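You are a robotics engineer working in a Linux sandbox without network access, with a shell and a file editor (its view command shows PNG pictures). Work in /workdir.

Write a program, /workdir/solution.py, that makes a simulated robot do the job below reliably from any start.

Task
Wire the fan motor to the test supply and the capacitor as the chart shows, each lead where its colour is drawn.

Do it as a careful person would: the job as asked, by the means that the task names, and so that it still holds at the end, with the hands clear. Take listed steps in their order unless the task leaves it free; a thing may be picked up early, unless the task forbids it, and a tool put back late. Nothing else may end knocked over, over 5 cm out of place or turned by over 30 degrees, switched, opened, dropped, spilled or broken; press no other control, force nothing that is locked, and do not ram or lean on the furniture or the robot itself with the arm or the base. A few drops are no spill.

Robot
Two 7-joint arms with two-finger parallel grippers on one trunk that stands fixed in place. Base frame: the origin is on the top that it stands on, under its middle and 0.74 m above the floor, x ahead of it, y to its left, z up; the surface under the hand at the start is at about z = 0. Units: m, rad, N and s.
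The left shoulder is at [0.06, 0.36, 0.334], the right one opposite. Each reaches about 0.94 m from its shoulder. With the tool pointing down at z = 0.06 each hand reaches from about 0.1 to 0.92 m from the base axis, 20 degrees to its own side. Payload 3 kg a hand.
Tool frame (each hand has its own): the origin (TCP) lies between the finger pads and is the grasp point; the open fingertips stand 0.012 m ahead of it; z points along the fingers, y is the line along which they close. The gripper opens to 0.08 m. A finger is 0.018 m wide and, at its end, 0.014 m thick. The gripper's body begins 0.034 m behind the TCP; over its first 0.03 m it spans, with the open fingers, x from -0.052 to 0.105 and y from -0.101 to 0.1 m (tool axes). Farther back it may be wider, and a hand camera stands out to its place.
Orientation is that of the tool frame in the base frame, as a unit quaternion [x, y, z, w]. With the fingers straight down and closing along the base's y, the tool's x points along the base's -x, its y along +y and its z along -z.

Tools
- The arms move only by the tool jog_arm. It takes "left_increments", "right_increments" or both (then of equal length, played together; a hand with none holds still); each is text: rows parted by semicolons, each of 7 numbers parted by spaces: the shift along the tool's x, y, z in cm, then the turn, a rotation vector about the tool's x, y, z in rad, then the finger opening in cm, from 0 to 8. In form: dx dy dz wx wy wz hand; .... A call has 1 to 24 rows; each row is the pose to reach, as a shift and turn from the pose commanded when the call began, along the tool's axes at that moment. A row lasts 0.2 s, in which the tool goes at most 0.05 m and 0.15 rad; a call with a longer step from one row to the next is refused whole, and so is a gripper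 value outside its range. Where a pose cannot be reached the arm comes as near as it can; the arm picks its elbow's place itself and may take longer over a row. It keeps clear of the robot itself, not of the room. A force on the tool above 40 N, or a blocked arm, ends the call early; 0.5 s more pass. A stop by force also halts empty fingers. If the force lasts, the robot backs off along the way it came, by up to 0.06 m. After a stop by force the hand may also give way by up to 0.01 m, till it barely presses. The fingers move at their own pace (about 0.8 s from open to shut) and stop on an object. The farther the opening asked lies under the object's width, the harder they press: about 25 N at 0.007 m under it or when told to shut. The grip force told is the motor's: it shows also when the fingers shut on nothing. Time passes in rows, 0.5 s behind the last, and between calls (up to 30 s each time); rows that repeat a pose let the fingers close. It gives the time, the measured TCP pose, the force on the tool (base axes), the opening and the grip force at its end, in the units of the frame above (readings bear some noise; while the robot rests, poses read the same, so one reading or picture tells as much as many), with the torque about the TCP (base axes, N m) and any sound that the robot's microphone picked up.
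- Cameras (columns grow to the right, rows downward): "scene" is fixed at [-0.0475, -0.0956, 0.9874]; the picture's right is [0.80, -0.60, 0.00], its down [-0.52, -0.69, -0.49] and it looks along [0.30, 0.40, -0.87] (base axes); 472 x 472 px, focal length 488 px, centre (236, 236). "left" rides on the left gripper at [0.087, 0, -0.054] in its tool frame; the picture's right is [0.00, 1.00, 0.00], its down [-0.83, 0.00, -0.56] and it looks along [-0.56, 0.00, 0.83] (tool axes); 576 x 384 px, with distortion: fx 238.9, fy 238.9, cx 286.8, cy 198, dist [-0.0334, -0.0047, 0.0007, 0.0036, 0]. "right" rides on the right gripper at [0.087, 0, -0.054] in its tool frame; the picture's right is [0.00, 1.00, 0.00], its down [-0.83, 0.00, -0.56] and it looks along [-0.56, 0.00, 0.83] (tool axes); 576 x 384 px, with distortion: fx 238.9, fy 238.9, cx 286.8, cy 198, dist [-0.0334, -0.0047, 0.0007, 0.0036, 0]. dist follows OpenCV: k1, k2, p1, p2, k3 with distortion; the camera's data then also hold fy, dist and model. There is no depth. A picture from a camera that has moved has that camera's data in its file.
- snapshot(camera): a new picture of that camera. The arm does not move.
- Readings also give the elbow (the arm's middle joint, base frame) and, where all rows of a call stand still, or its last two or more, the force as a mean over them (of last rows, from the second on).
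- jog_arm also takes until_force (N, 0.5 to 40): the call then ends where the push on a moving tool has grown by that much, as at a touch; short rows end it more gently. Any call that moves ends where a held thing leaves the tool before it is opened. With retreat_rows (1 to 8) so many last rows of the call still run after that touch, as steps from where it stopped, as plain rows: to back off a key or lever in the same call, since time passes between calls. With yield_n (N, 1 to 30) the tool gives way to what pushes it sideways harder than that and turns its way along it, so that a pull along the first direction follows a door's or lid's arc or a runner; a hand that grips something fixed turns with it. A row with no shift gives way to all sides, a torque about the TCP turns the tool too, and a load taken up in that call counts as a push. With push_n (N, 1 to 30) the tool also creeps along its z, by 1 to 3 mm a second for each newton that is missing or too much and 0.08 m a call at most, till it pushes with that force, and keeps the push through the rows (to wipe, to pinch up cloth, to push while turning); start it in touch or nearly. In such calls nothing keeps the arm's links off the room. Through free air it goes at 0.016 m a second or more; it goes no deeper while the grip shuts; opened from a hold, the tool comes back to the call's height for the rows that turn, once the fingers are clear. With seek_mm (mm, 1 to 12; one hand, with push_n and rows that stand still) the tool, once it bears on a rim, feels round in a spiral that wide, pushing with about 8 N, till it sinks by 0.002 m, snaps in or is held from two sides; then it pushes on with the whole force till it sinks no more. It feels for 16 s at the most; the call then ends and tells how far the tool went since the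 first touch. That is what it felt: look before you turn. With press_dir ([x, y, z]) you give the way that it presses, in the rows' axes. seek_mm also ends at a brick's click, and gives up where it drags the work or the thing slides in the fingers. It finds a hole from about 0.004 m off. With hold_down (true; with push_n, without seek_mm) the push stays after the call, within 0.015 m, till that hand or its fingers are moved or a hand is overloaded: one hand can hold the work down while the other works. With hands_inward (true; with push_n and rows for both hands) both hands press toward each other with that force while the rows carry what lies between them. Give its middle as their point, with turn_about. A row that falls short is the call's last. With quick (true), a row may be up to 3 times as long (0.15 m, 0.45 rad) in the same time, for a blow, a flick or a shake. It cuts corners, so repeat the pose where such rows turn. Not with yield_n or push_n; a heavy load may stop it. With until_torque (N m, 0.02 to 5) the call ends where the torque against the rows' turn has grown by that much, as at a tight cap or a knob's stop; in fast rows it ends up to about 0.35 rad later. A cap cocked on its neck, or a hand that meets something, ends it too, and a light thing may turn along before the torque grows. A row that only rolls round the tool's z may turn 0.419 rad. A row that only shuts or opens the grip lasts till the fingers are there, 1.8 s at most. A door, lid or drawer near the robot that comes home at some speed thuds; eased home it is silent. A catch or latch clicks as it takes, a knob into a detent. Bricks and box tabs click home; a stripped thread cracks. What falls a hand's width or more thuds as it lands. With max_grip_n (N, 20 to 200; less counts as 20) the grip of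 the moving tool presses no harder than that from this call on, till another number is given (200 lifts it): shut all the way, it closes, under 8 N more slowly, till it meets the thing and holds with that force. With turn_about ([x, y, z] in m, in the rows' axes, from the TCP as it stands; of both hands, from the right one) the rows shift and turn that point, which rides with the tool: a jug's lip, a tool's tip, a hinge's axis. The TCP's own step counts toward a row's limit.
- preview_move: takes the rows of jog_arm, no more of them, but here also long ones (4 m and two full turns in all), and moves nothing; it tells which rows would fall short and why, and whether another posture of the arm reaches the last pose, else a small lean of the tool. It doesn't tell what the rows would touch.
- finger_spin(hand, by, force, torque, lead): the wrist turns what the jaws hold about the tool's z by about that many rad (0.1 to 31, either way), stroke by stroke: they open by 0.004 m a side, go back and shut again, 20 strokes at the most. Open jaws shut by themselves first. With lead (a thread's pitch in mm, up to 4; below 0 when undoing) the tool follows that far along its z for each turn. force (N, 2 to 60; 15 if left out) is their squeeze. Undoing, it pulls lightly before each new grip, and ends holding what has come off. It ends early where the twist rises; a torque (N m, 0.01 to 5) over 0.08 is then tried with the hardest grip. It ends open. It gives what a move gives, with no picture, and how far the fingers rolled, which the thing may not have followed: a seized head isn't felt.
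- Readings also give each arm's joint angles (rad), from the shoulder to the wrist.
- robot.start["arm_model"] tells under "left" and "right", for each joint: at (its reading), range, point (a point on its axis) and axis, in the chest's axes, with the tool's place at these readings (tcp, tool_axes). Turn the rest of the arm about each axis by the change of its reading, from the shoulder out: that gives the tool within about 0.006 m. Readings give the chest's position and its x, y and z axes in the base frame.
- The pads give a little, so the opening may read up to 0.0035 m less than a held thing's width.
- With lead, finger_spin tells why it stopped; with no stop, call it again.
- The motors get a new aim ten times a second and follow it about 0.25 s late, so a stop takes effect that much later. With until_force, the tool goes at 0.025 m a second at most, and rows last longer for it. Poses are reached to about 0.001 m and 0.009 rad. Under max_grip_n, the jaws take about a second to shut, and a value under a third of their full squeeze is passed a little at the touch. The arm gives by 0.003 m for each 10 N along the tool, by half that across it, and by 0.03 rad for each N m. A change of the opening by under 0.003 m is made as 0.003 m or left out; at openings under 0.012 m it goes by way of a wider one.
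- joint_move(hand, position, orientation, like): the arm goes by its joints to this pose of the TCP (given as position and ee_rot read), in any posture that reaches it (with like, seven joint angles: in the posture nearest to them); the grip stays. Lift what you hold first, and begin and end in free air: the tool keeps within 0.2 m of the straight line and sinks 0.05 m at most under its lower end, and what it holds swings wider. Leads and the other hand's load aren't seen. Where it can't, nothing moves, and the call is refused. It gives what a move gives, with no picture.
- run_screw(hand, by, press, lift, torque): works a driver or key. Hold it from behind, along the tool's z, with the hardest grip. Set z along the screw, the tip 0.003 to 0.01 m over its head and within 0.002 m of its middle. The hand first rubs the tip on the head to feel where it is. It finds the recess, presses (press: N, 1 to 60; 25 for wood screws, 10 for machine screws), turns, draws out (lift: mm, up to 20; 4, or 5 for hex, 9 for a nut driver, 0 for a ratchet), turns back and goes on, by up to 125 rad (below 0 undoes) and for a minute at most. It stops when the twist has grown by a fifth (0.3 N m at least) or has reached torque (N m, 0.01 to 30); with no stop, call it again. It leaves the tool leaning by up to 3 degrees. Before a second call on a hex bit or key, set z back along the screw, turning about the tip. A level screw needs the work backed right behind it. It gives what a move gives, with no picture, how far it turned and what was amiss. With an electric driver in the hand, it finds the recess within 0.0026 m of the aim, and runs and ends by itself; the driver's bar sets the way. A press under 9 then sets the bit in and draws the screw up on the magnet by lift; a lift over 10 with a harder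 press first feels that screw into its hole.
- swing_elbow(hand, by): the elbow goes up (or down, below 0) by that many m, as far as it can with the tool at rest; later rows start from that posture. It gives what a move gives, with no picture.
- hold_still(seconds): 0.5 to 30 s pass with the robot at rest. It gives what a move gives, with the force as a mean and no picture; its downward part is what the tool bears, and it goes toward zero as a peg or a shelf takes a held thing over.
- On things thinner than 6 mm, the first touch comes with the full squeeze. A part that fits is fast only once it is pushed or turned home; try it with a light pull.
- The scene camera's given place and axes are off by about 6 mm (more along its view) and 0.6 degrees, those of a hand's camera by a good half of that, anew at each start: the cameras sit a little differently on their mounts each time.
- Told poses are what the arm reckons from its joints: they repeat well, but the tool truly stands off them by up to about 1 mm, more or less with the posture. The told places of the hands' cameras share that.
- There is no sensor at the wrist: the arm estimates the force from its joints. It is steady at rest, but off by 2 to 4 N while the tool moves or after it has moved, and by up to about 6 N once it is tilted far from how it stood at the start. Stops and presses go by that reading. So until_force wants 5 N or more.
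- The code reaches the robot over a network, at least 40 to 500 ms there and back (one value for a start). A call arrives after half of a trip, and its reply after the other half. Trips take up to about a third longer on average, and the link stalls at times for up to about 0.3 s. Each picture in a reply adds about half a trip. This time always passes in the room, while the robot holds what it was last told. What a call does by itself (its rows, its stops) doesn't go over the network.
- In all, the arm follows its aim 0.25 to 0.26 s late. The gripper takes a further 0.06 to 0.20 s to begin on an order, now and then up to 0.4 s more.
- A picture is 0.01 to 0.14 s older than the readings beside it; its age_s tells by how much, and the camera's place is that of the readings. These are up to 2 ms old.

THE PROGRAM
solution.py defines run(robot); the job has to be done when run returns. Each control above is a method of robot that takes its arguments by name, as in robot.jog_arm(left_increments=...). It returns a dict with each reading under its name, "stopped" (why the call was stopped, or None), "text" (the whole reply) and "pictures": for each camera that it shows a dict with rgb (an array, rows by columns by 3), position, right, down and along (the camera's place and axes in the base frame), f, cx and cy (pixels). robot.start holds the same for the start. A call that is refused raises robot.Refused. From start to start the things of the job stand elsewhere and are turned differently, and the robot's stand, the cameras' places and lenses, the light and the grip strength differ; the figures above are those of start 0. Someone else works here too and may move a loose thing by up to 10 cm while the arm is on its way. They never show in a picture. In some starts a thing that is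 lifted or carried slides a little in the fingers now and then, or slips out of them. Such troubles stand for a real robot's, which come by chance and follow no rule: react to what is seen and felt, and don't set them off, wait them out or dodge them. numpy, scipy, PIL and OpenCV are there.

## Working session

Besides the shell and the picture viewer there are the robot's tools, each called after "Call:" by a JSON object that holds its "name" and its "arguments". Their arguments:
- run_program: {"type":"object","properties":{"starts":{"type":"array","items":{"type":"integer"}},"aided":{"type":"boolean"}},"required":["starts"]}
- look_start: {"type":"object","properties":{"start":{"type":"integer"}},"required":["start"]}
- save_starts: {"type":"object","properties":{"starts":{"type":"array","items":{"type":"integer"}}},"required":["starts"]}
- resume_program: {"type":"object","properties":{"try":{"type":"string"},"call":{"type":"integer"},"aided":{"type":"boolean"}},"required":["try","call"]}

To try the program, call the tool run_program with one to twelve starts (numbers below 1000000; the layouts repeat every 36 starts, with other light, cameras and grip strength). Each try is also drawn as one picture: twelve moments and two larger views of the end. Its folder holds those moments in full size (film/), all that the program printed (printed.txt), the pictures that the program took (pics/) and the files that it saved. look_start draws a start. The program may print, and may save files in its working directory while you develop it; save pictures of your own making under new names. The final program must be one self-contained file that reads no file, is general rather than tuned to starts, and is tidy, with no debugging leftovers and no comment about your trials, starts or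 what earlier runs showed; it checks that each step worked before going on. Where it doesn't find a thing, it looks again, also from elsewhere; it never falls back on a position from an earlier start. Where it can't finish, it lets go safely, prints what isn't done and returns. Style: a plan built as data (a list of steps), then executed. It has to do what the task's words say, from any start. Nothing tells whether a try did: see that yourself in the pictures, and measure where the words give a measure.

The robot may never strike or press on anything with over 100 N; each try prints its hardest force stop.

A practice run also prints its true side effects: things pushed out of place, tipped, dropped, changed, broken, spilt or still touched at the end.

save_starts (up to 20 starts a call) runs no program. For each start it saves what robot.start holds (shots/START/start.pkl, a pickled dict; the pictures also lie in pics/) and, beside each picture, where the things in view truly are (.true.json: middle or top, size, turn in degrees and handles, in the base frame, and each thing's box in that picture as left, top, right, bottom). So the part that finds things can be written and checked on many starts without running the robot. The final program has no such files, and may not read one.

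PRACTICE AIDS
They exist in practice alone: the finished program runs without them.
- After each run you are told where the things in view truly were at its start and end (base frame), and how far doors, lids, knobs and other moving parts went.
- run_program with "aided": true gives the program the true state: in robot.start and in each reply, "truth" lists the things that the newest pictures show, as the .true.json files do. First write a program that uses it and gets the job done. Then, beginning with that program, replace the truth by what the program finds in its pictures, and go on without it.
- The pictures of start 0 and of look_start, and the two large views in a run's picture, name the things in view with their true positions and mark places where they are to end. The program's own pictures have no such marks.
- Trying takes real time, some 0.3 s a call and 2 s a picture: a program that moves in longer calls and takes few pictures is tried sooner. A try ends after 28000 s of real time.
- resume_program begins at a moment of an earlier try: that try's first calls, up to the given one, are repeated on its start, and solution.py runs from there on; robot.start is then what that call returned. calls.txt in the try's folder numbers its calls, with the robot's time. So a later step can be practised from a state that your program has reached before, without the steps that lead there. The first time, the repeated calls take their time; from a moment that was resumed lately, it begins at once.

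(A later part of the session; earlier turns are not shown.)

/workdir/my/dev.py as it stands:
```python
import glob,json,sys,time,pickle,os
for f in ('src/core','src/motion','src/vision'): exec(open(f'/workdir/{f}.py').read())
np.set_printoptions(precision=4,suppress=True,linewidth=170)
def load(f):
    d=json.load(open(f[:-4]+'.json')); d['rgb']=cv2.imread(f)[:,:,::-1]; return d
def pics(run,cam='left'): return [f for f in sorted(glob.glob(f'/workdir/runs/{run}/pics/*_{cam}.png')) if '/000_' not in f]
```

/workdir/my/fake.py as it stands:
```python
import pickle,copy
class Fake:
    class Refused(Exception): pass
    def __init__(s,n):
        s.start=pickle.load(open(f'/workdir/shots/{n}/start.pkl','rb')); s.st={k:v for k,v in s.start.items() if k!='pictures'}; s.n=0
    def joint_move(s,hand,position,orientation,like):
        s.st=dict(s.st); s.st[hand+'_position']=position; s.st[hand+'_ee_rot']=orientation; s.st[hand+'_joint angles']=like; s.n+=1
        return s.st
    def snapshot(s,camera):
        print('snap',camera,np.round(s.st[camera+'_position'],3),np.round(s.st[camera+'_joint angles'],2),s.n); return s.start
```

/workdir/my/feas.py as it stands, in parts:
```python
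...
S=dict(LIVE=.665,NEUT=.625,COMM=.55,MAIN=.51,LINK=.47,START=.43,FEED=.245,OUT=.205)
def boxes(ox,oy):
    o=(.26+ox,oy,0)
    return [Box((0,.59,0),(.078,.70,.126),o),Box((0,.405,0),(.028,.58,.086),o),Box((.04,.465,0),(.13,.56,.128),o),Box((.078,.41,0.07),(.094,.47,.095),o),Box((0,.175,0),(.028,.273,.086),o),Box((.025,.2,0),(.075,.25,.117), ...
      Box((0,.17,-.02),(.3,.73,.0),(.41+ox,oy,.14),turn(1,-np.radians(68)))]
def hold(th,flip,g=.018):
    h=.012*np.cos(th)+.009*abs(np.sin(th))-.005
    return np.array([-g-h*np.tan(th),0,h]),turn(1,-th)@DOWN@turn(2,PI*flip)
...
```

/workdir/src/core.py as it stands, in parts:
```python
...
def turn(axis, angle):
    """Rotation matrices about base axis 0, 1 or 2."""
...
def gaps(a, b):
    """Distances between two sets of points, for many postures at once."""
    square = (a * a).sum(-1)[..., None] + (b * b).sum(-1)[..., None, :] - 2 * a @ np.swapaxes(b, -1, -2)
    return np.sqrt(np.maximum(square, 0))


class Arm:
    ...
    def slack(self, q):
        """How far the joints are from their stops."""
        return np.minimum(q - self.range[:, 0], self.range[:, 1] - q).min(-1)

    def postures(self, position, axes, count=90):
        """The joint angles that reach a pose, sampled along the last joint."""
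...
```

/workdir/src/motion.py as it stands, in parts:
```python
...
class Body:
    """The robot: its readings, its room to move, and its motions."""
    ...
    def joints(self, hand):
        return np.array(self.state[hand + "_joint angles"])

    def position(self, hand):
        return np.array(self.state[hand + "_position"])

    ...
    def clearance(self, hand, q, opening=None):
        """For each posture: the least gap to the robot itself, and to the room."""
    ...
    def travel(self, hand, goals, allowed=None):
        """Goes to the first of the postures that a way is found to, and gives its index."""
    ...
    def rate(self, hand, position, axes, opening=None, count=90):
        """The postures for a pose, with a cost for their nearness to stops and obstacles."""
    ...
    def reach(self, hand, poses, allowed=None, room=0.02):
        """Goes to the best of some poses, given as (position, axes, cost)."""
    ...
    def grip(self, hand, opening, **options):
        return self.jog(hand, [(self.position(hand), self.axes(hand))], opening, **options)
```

View /workdir/start0/pics/000_scene.png

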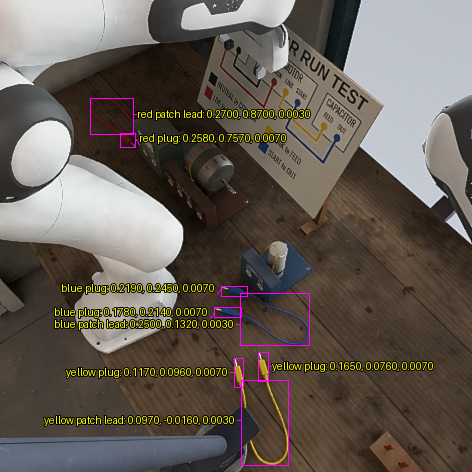

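```bash
cd /workdir; cat runs/010_start5/printed.txt | cut -c1-400; ls runs/008_start5 runs/008_start5/pics; cat my/m.py my/zz.py; cat shots/0/pics/000_scene.true.json | head -c 3000
```

```text
z 0.05 True
z 0.035 True
z 0.025 True
z 0.018 True
z 0.1 True
x 0.185 True
x 0.195 True
x 0.203 True
x 0.17 True
[[0.098, 0.798, 0.054], [0.126, 0.782, 0.046], [0.157, 0.755, 0.043], [0.185, 0.718, 0.046], [0.205, 0.674, 0.054], [0.215, 0.626, 0.067]]
DBG swing off left [ 0.02 -0.02 -0.05  0.05  0.2  -0.01 -0.23] None
whole True
part True
DBG swing off left [ 0.01 -0.01 -0.03  0.03  0.14 -0.   -0.15] None
part True
DBG swing off left [ 0.02 -0.02 -0.05  0.05  0.2  -0.01 -0.23] None
part True
   cost 5.31 [-1.75  0.53  0.52  2.78 -2.59 -0.25  1.39] [0.025 0.004]
at 41.9 [0.2344, 0.4331, 0.0506] F [-0.2, 0.9, 0.4] w 0.0126 0.0 q [-1.73, 0.52, 0.48, 2.8, -2.51, -0.26, 1.28] []
back 0.015 42.7 [0.2344, 0.4336, 0.0507] F [-0.2, 1.0, 0.2] w 0.0126 0.0 q [-1.73, 0.52, 0.47, 2.8, -2.51, -0.26, 1.29] ['left hand out of reach, approached as far as the arm can: row 1 (row 1: the arm would meet']
     err [ 9.8 -0.2  0.6] 0.005 [0.024 0.005]
   cost 5.49 [-1.68  0.33  0.71  2.88 -2.68 -0.06  1.71] [0.025 0.009]
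DBG refused left [-1.68, 0.33, 0.71, 2.88, -2.68, -0.06, 1.71] [-1.857, 0.19, 0.707, 2.848, -2.709, -0.314, 1.702] [[0.025], [0.009]] it found no way there; nothing moved
DBG refused left [-1.68, 0.33, 0.71, 2.88, -2.68, -0.06, 1.71] [-1.857, 0.19, 0.707, 2.848, -2.709, -0.314, 1.702] [[0.025], [0.009]] it found no way there; nothing moved
the left arm found no way
   cost 5.53 [-1.79  0.61  0.48  2.75 -2.59 -0.31  1.33] [0.022 0.002]
at 48.2 [0.2341, 0.4341, 0.0503] F [0.1, 0.3, 0.6] w 0.0126 0.1 q [-1.75, 0.59, 0.42, 2.76, -2.5, -0.32, 1.23] []
back 0.015 49.0 [0.2341, 0.4343, 0.0504] F [0.2, 0.2, 0.5] w 0.0126 0.1 q [-1.75, 0.59, 0.42, 2.77, -2.5, -0.32, 1.23] ['left hand out of reach, approached as far as the arm can: row 1 (row 1: the arm would meet']
     err [10.1 -0.3  0.4] 0.004 [0.022 0.003]
runs/008_start5:
calls.txt
film
film.png
pics
printed.txt
solution.py

runs/008_start5/pics:
000_left.json
000_left.png
000_right.json
000_right.png
000_scene.json
000_scene.png
003_left.json
003_left.png
007_left.json
007_left.png
011_left.json
011_left.png
013_left.json
013_left.png
015_left.json
015_left.png
016_left.json
016_left.png
026_left.json
026_left.png
027_scene.json
027_scene.png
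030_left.json
030_left.png
034_left.json
034_left.png
037_scene.json
037_scene.png
041_left.json
041_left.png
046_left.json
046_left.png
049_left.json
049_left.png
051_left.json
051_left.png
053_left.json
053_left.png
062_left.json
062_left.png
063_scene.json
063_scene.png
065_left.json
065_left.png
070_left.json
070_left.png
072_scene.json
072_scene.png
075_left.json
075_left.png
import sys,glob,cv2,numpy as np
# usage: m.py cols scale gamma files...
cols=int(sys.argv[1]);k=float(sys.argv[2]);g=float(sys.argv[3]);fs=sys.argv[4:]
ims=[]
for f in fs:
    im=cv2.imread(f); im=(255*(im/255.)**g).astype(np.uint8)
    if im.shape[:2]!=(384,576):
        s=min(384/im.shape[0],576/im.shape[1]); a=cv2.resize(im,None,fx=s,fy=s,interpolation=cv2.INTER_AREA); im=np.zeros((384,576,3),np.uint8); im[:a.shape[0],:a.shape[1]]=a
    im=cv2.resize(im,None,fx=k,fy=k,interpolation=cv2.INTER_CUBIC if k>1 else cv2.INTER_AREA); cv2.putText(im,f.split('/')[-3][-8:]+' '+f.split('/')[-1][:-4],(3,14),0,.5,(0,255,0),1); ims.append(im)
while len(ims)%cols: ims.append(ims[0]*0)
cv2.imwrite('/workdir/my/z.png',np.vstack([np.hstack(ims[i:i+cols]) for i in range(0,len(ims),cols)]))
import sys,cv2,numpy as np
# usage: zz.py cols size gamma file:cx:cy:half ...
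cols=int(sys.argv[1]);S=int(sys.argv[2]);g=float(sys.argv[3]); ims=[]
for a in sys.argv[4:]:
    f,x,y,h=a.split(':'); x,y,h=int(x),int(y),int(h); im=cv2.copyMakeBorder(cv2.imread(f),300,300,300,300,0)
    im=cv2.resize(im[y-h+300:y+h+300,x-h+300:x+h+300],(S,S),interpolation=cv2.INTER_CUBIC); im=(255*(im/255.)**g).astype(np.uint8)
    cv2.putText(im,f.split('/')[-3][-8:]+' '+f.split('/')[-1][:-4],(3,14),0,.45,(0,255,0),1); ims.append(im)
while len(ims)%cols: ims.append(ims[0]*0)
cv2.imwrite('/workdir/my/z.png',np.vstack([np.hstack(ims[i:i+cols]) for i in range(0,len(ims),cols)]))
{"time_s": 0.0, "things": [{"name": "red patch lead", "centre": [0.27, 0.87, 0.003], "corners": [[0.254, 0.786, 0.007], [0.306, 0.793, 0.007], [0.285, 0.932, 0.002], [0.24, 0.927, 0.002]], "top_z": 0.007, "box": [90, 98, 133, 134]}, {"name": "red plug", "centre": [0.258, 0.757, 0.007], "size": [0.013, 0.013, 0.06], "yaw": -173.0, "tilt": 90, "foot_top_z": [0.0, 0.013], "box": [120, 133, 135, 147]}, {"name": "red plug", "centre": [0.31, 0.764, 0.007], "size": [0.013, 0.013, 0.06], "yaw": -173.0, "tilt": 90, "foot_top_z": [0.0, 0.013]}, {"name": "yellow patch lead", "centre": [0.097, -0.016, 0.003], "corners": [[0.095, -0.079, 0.002], [0.153, 0.049, 0.007], [0.106, 0.07, 0.007], [0.054, -0.062, 0.002]], "top_z": 0.007, "box": [241, 380, 288, 465]}, {"name": "yellow plug", "centre": [0.117, 0.096, 0.007], "size": [0.013, 0.013, 0.06], "yaw": -23.0, "tilt": 90, "foot_top_z": [0.0, 0.013], "box": [234, 358, 243, 387]}, {"name": "yellow plug", "centre": [0.165, 0.076, 0.007], "size": [0.013, 0.013, 0.06], "yaw": -23.0, "tilt": 90, "foot_top_z": [0.0, 0.013], "box": [258, 352, 268, 381]}, {"name": "blue patch lead", "centre": [0.25, 0.132, 0.003], "corners": [[0.254, 0.067, 0.002], [0.292, 0.082, 0.002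], [0.237, 0.221, 0.007], [0.195, 0.19, 0.007]], "top_z": 0.007, "box": [240, 293, 309, 345]}, {"name": "blue plug", "centre": [0.178, 0.214, 0.007], "size": [0.013, 0.013, 0.06], "yaw": 37.0, "tilt": 90, "foot_top_z": [0.0, 0.013], "box": [214, 307, 241, 317]}, {"name": "blue plug", "centre": [0.219, 0.245, 0.007], "size": [0.013, 0.013, 0.06], "yaw": 37.0, "tilt": 90, "foot_top_z": [0.0, 0.013], "box": [221, 286, 247, 296]}]}
```

```bash
cd /workdir; cat > my/feas2.py <<'EOF'
exec(open('/workdir/my/feas.py').read().split("if __name__")[0])
b=Body(Fake(0)); b.state=dict(b.state)
def worst(h,q):
    balls=b.arms[h].balls(q,.013)[0]
    g=gaps(balls,balls)[PAIRS[0],PAIRS[1]]-RADII[PAIRS[0]]-RADII[PAIRS[1]]; i=g.argmin()
    return '%d/%d'%(BALL_LINK[PAIRS[0][i]],BALL_LINK[PAIRS[1][i]])
for off,names in (((0,0),('START','LINK','FEED')),((0,-.05),('START','LINK')),((-.05,.05),('START','FEED')),((-.05,0),('START','FEED')),((-.05,-.05),('START','LINK'))):
    b.obstacles=boxes(*off); print('OFF',off)
    for name in names:
      for h in HANDS:
        res=[]
        for park in ([[0,-.5,0,2.3,0,1.3,0]] if h=='left' else [[a,-.6,0,1.5,0,1.3,0] for a in (0,-.7,-1.4)]):
          b.state[HANDS[h=='left']+'_joint angles']=park
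          for flip in (0,1):
            for th in ((0,10,18,25) if flip==0 else (0,10,20,30,38,45)):
              for ph in (-45,-40,-30,-20,-10,0,10,20,30,40,45):
                t,R=hold(np.radians(th),flip,.012); Rp=turn(0,np.radians(ph)); sc=[]
                for d in (0,.021):
                    q=b.arms[h].postures(np.array([.26+off[0]-d,S[name]+off[1],.042])+Rp@t,Rp@R,60)
                    if not len(q): break
                    own,room=b.clearance(h,q,.013); sl=b.arms[h].slack(q); s=np.min([own,(room+.002)*12,sl*.4],0); i=s.argmax(); sc.append((s[i],own[i],room[i],sl[i],worst(h,q[i])))
                else: res.append((min(sc),flip,th,ph,park[0],min(x[2] for x in sc)))
        res.sort(reverse=True)
        for flip in (0,1):
            r=[x for x in res if x[1]==flip and x[0][0]>0][:4]
            if r: print('  ',name,h,'f',flip,' | '.join('th%d ph%d own%d(%s) room%d sl%.2f'%(x[2],x[3],x[0][1]*1000,x[0][4],x[5]*1000,x[0][3])+(' pk%.1f'%x[4] if h=='right' else '') for x in r))
EOF
time OMP_NUM_THREADS=1 python my/feas2.py
```

```text
OFF (0, 0)
   START left f 0 th0 ph0 own41(0/8) room0 sl0.20 | th10 ph-20 own23(0/8) room2 sl0.23 | th10 ph-10 own18(0/8) room2 sl0.12 | th0 ph10 own18(0/8) room0 sl0.10
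   START left f 1 th38 ph-40 own36(1/7) room6 sl0.12 | th10 ph0 own41(2/6) room3 sl0.06 | th45 ph-40 own22(1/7) room5 sl0.17 | th10 ph-10 own22(2/6) room2 sl0.08
   START right f 0 th0 ph10 own2(5/8) room0 sl0.17 pk0.0
   START right f 1 th10 ph40 own24(5/8) room3 sl0.25 pk0.0 | th0 ph45 own38(5/8) room0 sl0.44 pk0.0 | th0 ph45 own38(5/8) room0 sl0.44 pk-0.7 | th0 ph45 own38(5/8) room0 sl0.44 pk-1.4
   LINK left f 0 th10 ph-10 own49(0/8) room2 sl0.18 | th18 ph-30 own59(0/8) room2 sl0.12 | th10 ph-20 own65(0/8) room2 sl0.23 | th18 ph-20 own45(0/8) room5 sl0.15
   LINK left f 1 th38 ph-30 own50(1/7) room6 sl0.20 | th45 ph-40 own53(1/8) room5 sl0.10 | th38 ph-40 own63(1/8) room6 sl0.09 | th45 ph-30 own37(1/7) room10 sl0.13
   LINK right f 1 th10 ph30 own12(5/8) room1 sl0.43 pk0.0
   FEED left f 0 th18 ph20 own34(0/8) room3 sl0.12 | th18 ph10 own31(1/6) room3 sl0.10 | th18 ph30 own21(0/8) room2 sl0.08 | th25 ph10 own19(1/6) room6 sl0.14
   FEED left f 1 th30 ph45 own37(1/5) room2 sl0.09 | th45 ph20 own34(0/6) room10 sl0.10 | th10 ph-45 own28(1/6) room3 sl0.07 | th45 ph10 own26(0/8) room10 sl0.09
   FEED right f 0 th18 ph30 own43(5/8) room2 sl0.34 pk0.0 | th18 ph30 own43(5/8) room2 sl0.34 pk-0.7 | th18 ph30 own43(5/8) room2 sl0.34 pk-1.4 | th25 ph30 own34(5/8) room5 sl0.34 pk0.0
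   FEED right f 1 th45 ph40 own44(5/8) room5 sl0.73 pk0.0 | th45 ph40 own44(5/8) room5 sl0.73 pk-0.7 | th45 ph40 own44(5/8) room5 sl0.73 pk-1.4 | th38 ph30 own43(5/8) room2 sl0.85 pk0.0
OFF (0, -0.05)
   START left f 0 th0 ph0 own1(0/8) room0 sl0.07
   START left f 1 th10 ph30 own21(2/5) room3 sl0.10 | th38 ph-45 own11(0/8) room0 sl0.24 | th20 ph30 own8(2/6) room5 sl0.04 | th38 ph-40 own8(1/7) room6 sl0.14
   START right f 1 th10 ph30 own24(5/8) room3 sl0.76 pk0.0 | th0 ph45 own53(5/8) room0 sl0.09 pk0.0 | th0 ph45 own53(5/8) room0 sl0.09 pk-0.7 | th0 ph45 own51(5/8) room0 sl0.09 pk-1.4
   LINK left f 0 th0 ph0 own19(0/8) room0 sl0.11 | th10 ph-20 own16(0/8) room2 sl0.15 | th10 ph-10 own12(0/8) room2 sl0.06 | th18 ph-30 own8(0/8) room2 sl0.22
   LINK left f 1 th38 ph-40 own30(1/7) room6 sl0.20 | th38 ph-45 own48(0/8) room0 sl0.13 | th38 ph-30 own16(1/7) room6 sl0.20 | th45 ph-40 own15(1/7) room5 sl0.15
   LINK right f 1 th10 ph30 own20(5/8) room1 sl0.60 pk0.0 | th10 ph20 own15(5/8) room2 sl0.47 pk0.0 | th20 ph45 own6(5/8) room1 sl0.10 pk0.0 | th20 ph45 own6(5/8) room1 sl0.10 pk-0.7
OFF (-0.05, 0.05)
   START left f 0 th10 ph-20 own43(1/8) room2 sl0.19 | th18 ph-30 own44(0/8) room2 sl0.11 | th25 ph-30 own36(0/8) room5 sl0.11 | th10 ph-10 own34(1/8) room2 sl0.12
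   START left f 1 th10 ph-10 own34(1/8) room2 sl0.16 | th38 ph-30 own25(1/8) room6 sl0.11 | th45 ph-40 own43(1/8) room5 sl0.06 | th38 ph-40 own51(1/8) room6 sl0.06
   FEED left f 1 th20 ph45 own20(0/8) room0 sl0.00 | th38 ph45 own0(0/8) room0 sl0.04
   FEED right f 1 th20 ph45 own10(5/8) room0 sl0.42 pk0.0 | th20 ph45 own10(5/8) room0 sl0.42 pk-0.7 | th20 ph45 own10(5/8) room0 sl0.42 pk-1.4
OFF (-0.05, 0)
   START left f 0 th10 ph-20 own3(0/8) room2 sl0.10
   START left f 1 th38 ph-45 own4(0/8) room0 sl0.02 | th38 ph-40 own0(1/8) room6 sl0.07
   FEED left f 0 th18 ph10 own18(1/6) room3 sl0.08 | th18 ph20 own8(1/8) room3 sl0.06 | th25 ph10 own8(1/7) room6 sl0.10 | th25 ph20 own4(0/8) room6 sl0.05
   FEED left f 1 th20 ph45 own23(2/5) room0 sl0.07 | th38 ph45 own20(1/8) room0 sl0.09 | th30 ph40 own30(1/8) room1 sl0.05 | th38 ph40 own34(1/8) room7 sl0.04
   FEED right f 0 th18 ph30 own29(5/8) room2 sl0.15 pk0.0 | th18 ph30 own29(5/8) room2 sl0.15 pk-0.7 | th18 ph30 own29(5/8) room2 sl0.15 pk-1.4 | th25 ph30 own21(5/8) room5 sl0.34 pk0.0
   FEED right f 1 th38 ph40 own25(5/8) room7 sl0.38 pk0.0 | th38 ph40 own25(5/8) room7 sl0.38 pk-0.7 | th38 ph40 own25(5/8) room7 sl0.38 pk-1.4 | th20 ph45 own23(5/8) room0 sl0.14 pk0.0
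OFF (-0.05, -0.05)
real	0m23.657s
user	0m22.085s
sys	0m1.520s
```

```bash
cd /workdir; cat > my/exp2.py <<'EOF'
def rows(b,h,poses):
    here,axes=b.position(h),b.axes(h)
    return "; ".join(" ".join(f"{v:.4f}" for v in np.r_[(p-here)@axes*100,Rotation.from_matrix(axes.T@r).as_rotvec(),1.3]) for p,r in poses)
def prev(b,h,poses):
    try: return b.robot.preview_move(**{h+'_increments':rows(b,h,poses)})
    except b.robot.Refused as e: return {'text':'REFUSED '+str(e)}
def run(robot):
    import time
    b=Body(robot); b.obstacles=boxes(0,0); h='left'; A=b.arms[h]
    b.reach('right',[(np.array([.4,-.2,.42]),DOWN,0)])
    b.grip(h,.013)
    b.reach(h,[(np.array([.23,.55,.15]),DOWN,0)])
    first=True
    for flip,th,ph in ((0,15,-25),(0,0,0),(0,10,-20),(1,38,-40),(1,10,0),(1,45,-40)):
        t,R=hold(rad(th),flip,.012); P=turn(0,rad(ph)); home=np.array([.26,.43,.042])+P@t; R=P@R
        for d in (0,.021):
            t0=time.time(); r=prev(b,h,[(home-[d,0,0],R)])
            if first: print(r); first=False
            print(flip,th,ph,d,round(time.time()-t0,2),r['text'][:400])
EOF
cat solution.py
```

```text
for f in ('src/core','src/motion','src/vision','my/exp','my/exp2'): exec(open(f'/workdir/{f}.py').read())
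```

Call:
{"name": "run_program", "arguments": {"starts": [5]}}

```text
start 5: the program ran to its end; ended at 13 s after 19 calls; force stops 0; side effects: none; picture: runs/011_start5/film.png
truly, at the start (base frame, m): black patch lead middle [0.111, 0.849, 0.003]; black plug middle [0.102, 0.735, 0.007], turned -171.0 degrees; black plug middle [0.154, 0.744, 0.007], turned -171.0 degrees; red patch lead middle [0.399, 0.865, 0.003]; red plug middle [0.39, 0.751, 0.007], turned -171.0 degrees; red plug middle [0.442, 0.759, 0.007], turned -171.0 degrees; blue patch lead middle [0.264, -0.008, 0.003]; blue plug middle [0.3, 0.1, 0.007], turned -32.0 degrees; blue plug middle [0.344, 0.073, 0.007], turned -32.0 degrees
truly, at the end (base frame, m): black patch lead middle [0.111, 0.849, 0.003]; black plug middle [0.102, 0.735, 0.007], turned -171.0 degrees; black plug middle [0.154, 0.744, 0.007], turned -171.0 degrees; red patch lead middle [0.399, 0.865, 0.003]; red plug middle [0.39, 0.751, 0.007], turned -171.0 degrees; red plug middle [0.442, 0.759, 0.007], turned -171.0 degrees; yellow patch lead middle [0.159, 0.1, 0.003]; blue patch lead middle [0.264, -0.008, 0.003]; blue plug middle [0.3, 0.1, 0.007], turned -32.0 degrees; blue plug middle [0.344, 0.073, 0.007], turned -32.0 degrees; slot wedge middle [0.246, -0.185, 0.039], turned -90.0 degrees; slot wedge middle [0.246, -0.221, 0.039], turned -90.0 degrees; slot wedge middle [0.246, -0.257, 0.039], turned -90.0 degrees; slot wedge middle [0.246, -0.293, 0.039], turned -90.0 degrees; slot wedge middle [0.246, -0.329, 0.039], turned -90.0 degrees; slot wedge middle [0.246, -0.365, 0.039], turned -90.0 degrees
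03  0.03 -0.15 -0.02  0.16] None
DBG swing off left [ 0.   -0.05  0.04  0.02 -0.13 -0.02  0.16] None
DBG swing off left [ 0.02 -0.11  0.05  0.03 -0.2  -0.03  0.24] None
{'stopped': None, 'text': 'every row is in reach', 'every row is in reach': '', 'pictures': {}}
0 15 -25 0 0.09 every row is in reach
0 15 -25 0.021 0.13 left hand would fall short: row 1 (row 1: the arm would meet the robot's body; short by 0.007 m and 0.017 rad; no clear posture reaches the last pose from here; it does with the tool turned by [-0.244, -0.035, -0.07] rad about the base axes)
0 0 0 0 0.09 every row is in reach
0 0 0 0.021 0.14 left hand would fall short: row 1 (row 1: the arm would meet the robot's body; short by 0.022 m and 0.0 rad; no clear posture reaches the last pose from here; it does with the tool turned by [-0.262, 0.0, 0.0] rad about the base axes)
0 10 -20 0 0.09 every row is in reach
0 10 -20 0.021 0.12 left hand would fall short: row 1 (row 1: the arm would meet the robot's body; short by 0.005 m and 0.017 rad; no clear posture reaches the last pose from here; it does with the tool turned by [-0.262, -0.017, -0.035] rad about the base axes)
1 38 -40 0 0.15 left hand would fall short: row 1 (row 1: joint 4, 7 at its end (1 is at the shoulder); short by 0.108 m and 2.077 rad; another posture of the arm reaches the last pose)
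1 38 -40 0.021 0.14 left hand would fall short: row 1 (row 1: joint 4, 7 at its end (1 is at the shoulder); short by 0.11 m and 2.112 rad; no clear posture reaches the last pose from here; it does with the tool turned by [-0.209, -0.105, -0.122] rad about the base axes)
1 10 0 0 0.17 left hand would fall short: row 1 (row 1: the arm would meet the robot's body; short by 0.084 m and 1.693 rad; another posture of the arm reaches the last pose)
1 10 0 0.021 0.16 left hand would fall short: row 1 (row 1: the arm would meet the robot's body; short by 0.091 m and 1.815 rad; another posture of the arm reaches the last pose)
1 45 -40 0 0.13 left hand would fall short: row 1 (row 1: joint 4, 7 at its end (1 is at the shoulder); short by 0.11 m and 2.077 rad; no clear posture reaches the last pose from here; it does with the tool turned by [-0.192, -0.122, -0.14] rad about the base axes)
1 45 -40 0.021 0.14 left hand would fall short: row 1 (row 1: joint 4, 7 at its end (1 is at the shoulder); short by 0.112 m and 2.094 rad; no clear posture reaches the last pose from here; it does with the tool turned by [-0.14, 0.052, -0.227] rad about the base axes)
```

```bash
cd /workdir; cat > my/exp2.py <<'EOF'
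def rows(b,h,poses):
    here,axes=b.position(h),b.axes(h)
    return "; ".join(" ".join(f"{v:.4f}" for v in np.r_[(p-here)@axes*100,Rotation.from_matrix(axes.T@r).as_rotvec(),1.3]) for p,r in poses)
def prev(b,h,poses):
    try: return b.robot.preview_move(**{h+'_increments':rows(b,h,poses)})
    except b.robot.Refused as e: return {'text':'REFUSED '+str(e)}
def scan(b,h,y,log):
    for flip in (0,1):
        for th in ((0,10,18,25) if flip==0 else (0,10,20,30,38,45)):
            line=[]
            for ph in (-45,-40,-30,-20,-10,0,10,20,30,40,45):
                t,R=hold(rad(th),flip,0); P=turn(0,rad(ph)); home=np.array([.26,y,.042])+P@t; R=P@R
                def ok(d):
                    tx=prev(b,h,[(home-[d,0,0],R)])['text']; log.append((h,y,flip,th,ph,d,tx))
                    return 'every row' in tx or 'another posture' in tx
                if not ok(.02): line.append('  .'); continue
                lo,hi=.02,.1
                for i in range(5):
                    m=(lo+hi)/2
                    if ok(m): lo=m
                    else: hi=m
                line.append('%3d'%(lo*1000))
            log.append('%s y%.3f f%d th%2d: '%(h,y,flip,th)+' '.join(line))
def run(robot):
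    import pickle
    b=Body(robot); b.obstacles=boxes(0,0); h='left'; A=b.arms[h]; log=[]
    b.reach('right',[(np.array([.4,-.2,.42]),DOWN,0)])
    b.grip(h,.013); b.grip('right',.013)
    b.reach(h,[(np.array([.23,.55,.15]),DOWN,0)])
    for y in (.43,.47,.38,.245,.295): scan(b,h,y,log)
    b.reach(h,[(np.array([.2,.8,.45]),DOWN,0)])
    b.reach('right',[(np.array([.25,.2,.25]),DOWN,0)])
    for y in (.43,.47,.38,.245,.295): scan(b,'right',y,log)
    pickle.dump(log,open('/workdir/my/oracle.pkl','wb')); print(b.joints('left'))
EOF

```

```text
(no output)
```

Call:
{"name": "run_program", "arguments": {"starts": [5]}}

```text
start 5: the program crashed; ended at 163 s after 1686 calls; force stops 0; side effects: none; picture: runs/012_start5/film.png
truly, at the start (base frame, m): black patch lead middle [0.111, 0.849, 0.003]; black plug middle [0.102, 0.735, 0.007], turned -171.0 degrees; black plug middle [0.154, 0.744, 0.007], turned -171.0 degrees; red patch lead middle [0.399, 0.865, 0.003]; red plug middle [0.39, 0.751, 0.007], turned -171.0 degrees; red plug middle [0.442, 0.759, 0.007], turned -171.0 degrees; blue patch lead middle [0.264, -0.008, 0.003]; blue plug middle [0.3, 0.1, 0.007], turned -32.0 degrees; blue plug middle [0.344, 0.073, 0.007], turned -32.0 degrees
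truly, at the end (base frame, m): black patch lead middle [0.111, 0.849, 0.003]; black plug middle [0.102, 0.735, 0.007], turned -171.0 degrees; black plug middle [0.154, 0.744, 0.007], turned -171.0 degrees; red patch lead middle [0.399, 0.865, 0.003]; red plug middle [0.39, 0.751, 0.007], turned -171.0 degrees; red plug middle [0.442, 0.759, 0.007], turned -171.0 degrees; blue patch lead middle [0.264, -0.008, 0.003]; blue plug middle [0.3, 0.1, 0.007], turned -32.0 degrees; blue plug middle [0.344, 0.073, 0.007], turned -32.0 degrees; slot wedge middle [0.246, -0.185, 0.039], turned -90.0 degrees; slot wedge middle [0.246, -0.221, 0.039], turned -90.0 degrees; slot wedge middle [0.246, -0.257, 0.039], turned -90.0 degrees; slot wedge middle [0.246, -0.293, 0.039], turned -90.0 degrees; slot wedge middle [0.246, -0.329, 0.039], turned -90.0 degrees; slot wedge middle [0.246, -0.365, 0.039], turned -90.0 degrees
DBG swing off left [-0.01 -0.05  0.05  0.03 -0.15 -0.02  0.17] None
DBG swing off left [ 0.02 -0.1   0.05  0.03 -0.2  -0.03  0.24] None
Traceback (most recent call last):
  File "<string>", line 32, in run
  File "<string>", line 161, in reach
  File "<string>", line 135, in travel
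<run_path>.Trouble: the right arm found no way
```

```bash
cd /workdir; cat > my/t.py <<'EOF'
exec(open('/workdir/my/dev.py').read()); exec(open('/workdir/my/fake.py').read()); exec(open('/workdir/my/exp.py').read())
b=Body(Fake(5)); b.obstacles=boxes(0,0)
b.reach('right',[(np.array([.4,-.2,.42]),DOWN,0)])
b.reach('left',[(np.array([.2,.8,.45]),DOWN,0)]); print(b.joints('left'))
for p in ((.25,.2,.25),(.27,.15,.25),(.3,.1,.25)):
    q,c=b.rate('right',np.array(p),DOWN); print(p,len(q),c.min() if len(q) else 0, np.max(b.clearance('right',q),1) if len(q) else 0)
EOF
OMP_NUM_THREADS=1 python my/t.py
python - <<'EOF'
s=open('/workdir/my/exp2.py').read()
s=s.replace("    b.reach(h,[(np.array([.2,.8,.45]),DOWN,0)])\n    b.reach('right',[(np.array([.25,.2,.25]),DOWN,0)])\n","    pickle.dump(log,open('oracle.pkl','wb'))\n    b.travel(h,[np.array([-1.5,-.2,0,1.6,0,1.3,0])])\n    b.reach('right',[(np.array([.3,.1,.25]),DOWN,0)])\n").replace("/workdir/my/oracle.pkl","oracle.pkl")
open('/workdir/my/exp2.py','w').write(s)
EOF
cat >> my/t.py <<'EOF'
b.travel('left',[np.array([-1.5,-.2,0,1.6,0,1.3,0])]); print(b.position('left'))
b.reach('right',[(np.array([.3,.1,.25]),DOWN,0)])
EOF
OMP_NUM_THREADS=1 python my/t.py | tail -2
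```

```text
[-0.6975 -0.3595 -0.4826  2.1    -0.1676  1.3659 -1.1191]
(0.25, 0.2, 0.25) 22 0.29861761286034694 [0.0346 0.1256]
(0.27, 0.15, 0.25) 24 0.011759190881915026 [0.0872 0.1219]
(0.3, 0.1, 0.25) 38 0.0031730683888273213 [0.1382 0.1241]
(0.3, 0.1, 0.25) 38 0.0031730683888273213 [0.1382 0.1241]
[0.0989 0.9089 0.6571]
```

Call:
{"name": "run_program", "arguments": {"starts": [5]}}

```text
start 5: the program ran to its end; ended at 261 s after 2762 calls; force stops 0; side effects: none; picture: runs/013_start5/film.png
truly, at the start (base frame, m): black patch lead middle [0.111, 0.849, 0.003]; black plug middle [0.102, 0.735, 0.007], turned -171.0 degrees; black plug middle [0.154, 0.744, 0.007], turned -171.0 degrees; red patch lead middle [0.399, 0.865, 0.003]; red plug middle [0.39, 0.751, 0.007], turned -171.0 degrees; red plug middle [0.442, 0.759, 0.007], turned -171.0 degrees; blue patch lead middle [0.264, -0.008, 0.003]; blue plug middle [0.3, 0.1, 0.007], turned -32.0 degrees; blue plug middle [0.344, 0.073, 0.007], turned -32.0 degrees
truly, at the end (base frame, m): black patch lead middle [0.111, 0.849, 0.003]; black plug middle [0.102, 0.735, 0.007], turned -171.0 degrees; black plug middle [0.154, 0.744, 0.007], turned -171.0 degrees; red patch lead middle [0.399, 0.865, 0.003]; red plug middle [0.39, 0.751, 0.007], turned -171.0 degrees; red plug middle [0.442, 0.759, 0.007], turned -171.0 degrees; yellow patch lead middle [0.159, 0.1, 0.003]; blue patch lead middle [0.264, -0.008, 0.003]; blue plug middle [0.3, 0.1, 0.007], turned -32.0 degrees; blue plug middle [0.344, 0.073, 0.007], turned -32.0 degrees; slot wedge middle [0.246, -0.185, 0.039], turned -90.0 degrees; slot wedge middle [0.246, -0.221, 0.039], turned -90.0 degrees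; slot wedge middle [0.246, -0.257, 0.039], turned -90.0 degrees
DBG swing off left [-0.02 -0.02  0.05  0.04 -0.17 -0.01  0.18] None
DBG swing off left [-0.   -0.05  0.04  0.03 -0.15 -0.03  0.17] None
DBG swing off left [ 0.02 -0.11  0.05  0.03 -0.2  -0.03  0.24] None
DBG swing off right [-0.25 -0.    0.26 -0.   -0.01  0.    0.01] None
[-1.532 -0.201  0.028  1.6    0.005  1.302 -0.005]
```

```bash
cd /workdir; f=$(find . -name oracle.pkl | head -1); echo $f; cp $f my/oracle.pkl 2>/dev/null; python - <<'EOF'
import pickle,re,collections
L=pickle.load(open('/workdir/my/oracle.pkl','rb'))
print('                     -45 -40 -30 -20 -10   0  10  20  30  40  45')
for l in L:
    if isinstance(l,str) and re.search(r'  ?\d\d( |$)',l.split(':')[1]): print(l.rjust(65))
c=collections.Counter(re.sub(r'[-\d.]+','#',l[-1].split('short by')[0]) for l in L if not isinstance(l,str))
for k,v in c.most_common(): print(v,k)
EOF
```

```text
./runs/013_start5/oracle.pkl
                     -45 -40 -30 -20 -10   0  10  20  30  40  45
 left y0.430 f0 th 0:  90  87  80  52  30   .   .   .   .   .   .
 left y0.430 f0 th10:  75  67  47  27   .   .   .   .   .   .   .
 left y0.430 f0 th18:  40  37  25   .   .   .   .   .   .   .   .
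 left y0.430 f0 th25:  20   .   .   .   .   .   .   .   .   .   .
 left y0.430 f1 th 0:  90  87  80  77  72  65  47  42  47  45  45
 left y0.430 f1 th10:  80  75  67  62  35  47  40   .   .  30  30
 left y0.430 f1 th20:  67  62  52  45   .   .   .   .   .   .   .
 left y0.430 f1 th30:  55  47  32  20   .   .   .   .   .   .   .
 left y0.430 f1 th38:  35  25   .   .   .   .   .   .   .   .   .
 left y0.470 f0 th 0:  97  97  97  92  87  82  47  27   .   .   .
 left y0.470 f0 th10:  97  97  90  82  75  67  27   .   .   .   .
 left y0.470 f0 th18:  97  95  82  72  55  32   .   .   .   .   .
 left y0.470 f0 th25:  97  87  75  62  35   .   .   .   .   .   .
 left y0.470 f1 th 0:  97  97  97  87  82  75  50  35  52  55  55
 left y0.470 f1 th10:  97  97  87  77  67  55  40   .   .  30  25
 left y0.470 f1 th20:  97  92  77  62  47  25   .   .   .   .   .
 left y0.470 f1 th30:  90  80  60  42  22   .   .   .   .   .   .
 left y0.470 f1 th38:  77  67  45  20   .   .   .   .   .   .   .
 left y0.470 f1 th45:  65  52  22   .   .   .   .   .   .   .   .
 left y0.380 f0 th 0:  20   .   .   .   .   .   .   .   .   .   .
 left y0.380 f1 th 0:  60  57  52  50  47  45  45  45  45  45  45
 left y0.380 f1 th10:  47  45  42  30   .  22   .   .  30  32  32
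 left y0.380 f1 th20:  37  35  27   .   .   .   .   .   .   .   .
 left y0.380 f1 th30:  20   .   .   .   .   .   .   .   .   .   .
 left y0.245 f0 th 0:   .   .   .  22  40  72  80  87  95  97  97
 left y0.245 f0 th10:   .   .   .   .  32  35  62  75  84  97  97
 left y0.245 f0 th18:   .   .   .   .   .   .  47  62  75  87  97
 left y0.245 f0 th25:   .   .   .   .   .   .  32  47  65  80  90
 left y0.245 f1 th 0:  52  55  50  40  80  80  82  87  95  97  97
 left y0.245 f1 th10:  27  30   .  20  40  57  70  77  84  97  97
 left y0.245 f1 th20:   .   .   .   .   .  27  52  62  75  87  97
 left y0.245 f1 th30:   .   .   .   .   .   .  35  47  60  75  84
 left y0.245 f1 th38:   .   .   .   .   .   .   .  32  37  65  72
 left y0.245 f1 th45:   .   .   .   .   .   .   .   .   .  52  62
 left y0.295 f0 th 0:   .   .   .   .   .   .   .  22  40  52  67
 left y0.295 f0 th10:   .   .   .   .   .   .   .   .   .  30  35
 left y0.295 f1 th 0:  45  45  45  37  47  55  62  67  77  82  84
 left y0.295 f1 th10:  30  30  20   .  35  40  37  57  65  72  75
 left y0.295 f1 th20:   .   .   .   .   .   .   .  45  52  60  62
 left y0.295 f1 th30:   .   .   .   .   .   .   .  27   .   .  32
 left y0.295 f1 th38:   .   .   .   .   .   .   .   .  20   .   .
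right y0.430 f1 th 0:   .   .   .   .   .   .  20  25  45  45  45
right y0.430 f1 th10:   .   .   .   .   .   .   .   .  25  27  27
right y0.470 f1 th 0:   .   .   .   .   .   .   .   .   .  55  52
right y0.470 f1 th10:   .   .   .   .   .   .   .   .   .  27  25
right y0.380 f1 th 0:   .   .   .   .   .   .  20  45  45  45  45
right y0.380 f1 th10:   .   .   .   .   .   .   .   .  30  30  32
right y0.245 f0 th 0:   .   .   .  20  37  80  82  87  95  97  97
right y0.245 f0 th10:   .   .   .   .   .  65  70  77  84  97  97
right y0.245 f0 th18:   .   .   .   .   .  50  57  67  77  90  97
right y0.245 f0 th25:   .   .   .   .   .  37  45  55  67  77  75
right y0.245 f1 th 0:   .   .   .  25  42  72  80  84  92  97  97
right y0.245 f1 th10:   .   .   .   .   .  52  67  77  87  97  97
right y0.245 f1 th20:   .   .   .   .   .  27  47  60  75  90  97
right y0.245 f1 th30:   .   .   .   .   .   .  22  40  57  75  84
right y0.245 f1 th38:   .   .   .   .   .   .   .   .  40  62  72
right y0.245 f1 th45:   .   .   .   .   .   .   .   .   .  45  57
right y0.295 f0 th 0:   .   .   .   .   .   .   .  22  40  55  65
right y0.295 f0 th10:   .   .   .   .   .   .   .   .   .  30  32
right y0.295 f1 th 0:   .   .   .   .   .  35  60  65  75  80  82
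right y0.295 f1 th10:   .   .   .   .   .   .  50  57  65  72  75
right y0.295 f1 th20:   .   .   .   .   .   .  32  42  52  57  62
right y0.295 f1 th30:   .   .   .   .   .   .   .   .  27  40  47
right y0.295 f1 th38:   .   .   .   .   .   .   .   .   .   .  22
1086 left hand would fall short: row # (row #: the arm would meet the robot's body; 
493 right hand would fall short: row # (row #: the arm would meet the robot's body; 
412 left hand would fall short: row # (row #: joint #, # at its end (# is at the shoulder); 
343 every row is in reach
237 right hand would fall short: row # (row #: the arm would meet the other arm; 
70 left hand would fall short: row # (row #: joint # at its end (# is at the shoulder); 
68 right hand would fall short: row # (row #: joint # at its end (# is at the shoulder); 
35 left hand would fall short: row # (row #: joint #, #, # at its end (# is at the shoulder); 
6 left hand would fall short: row # (row #: the arm can't take that pose from this posture; 
```

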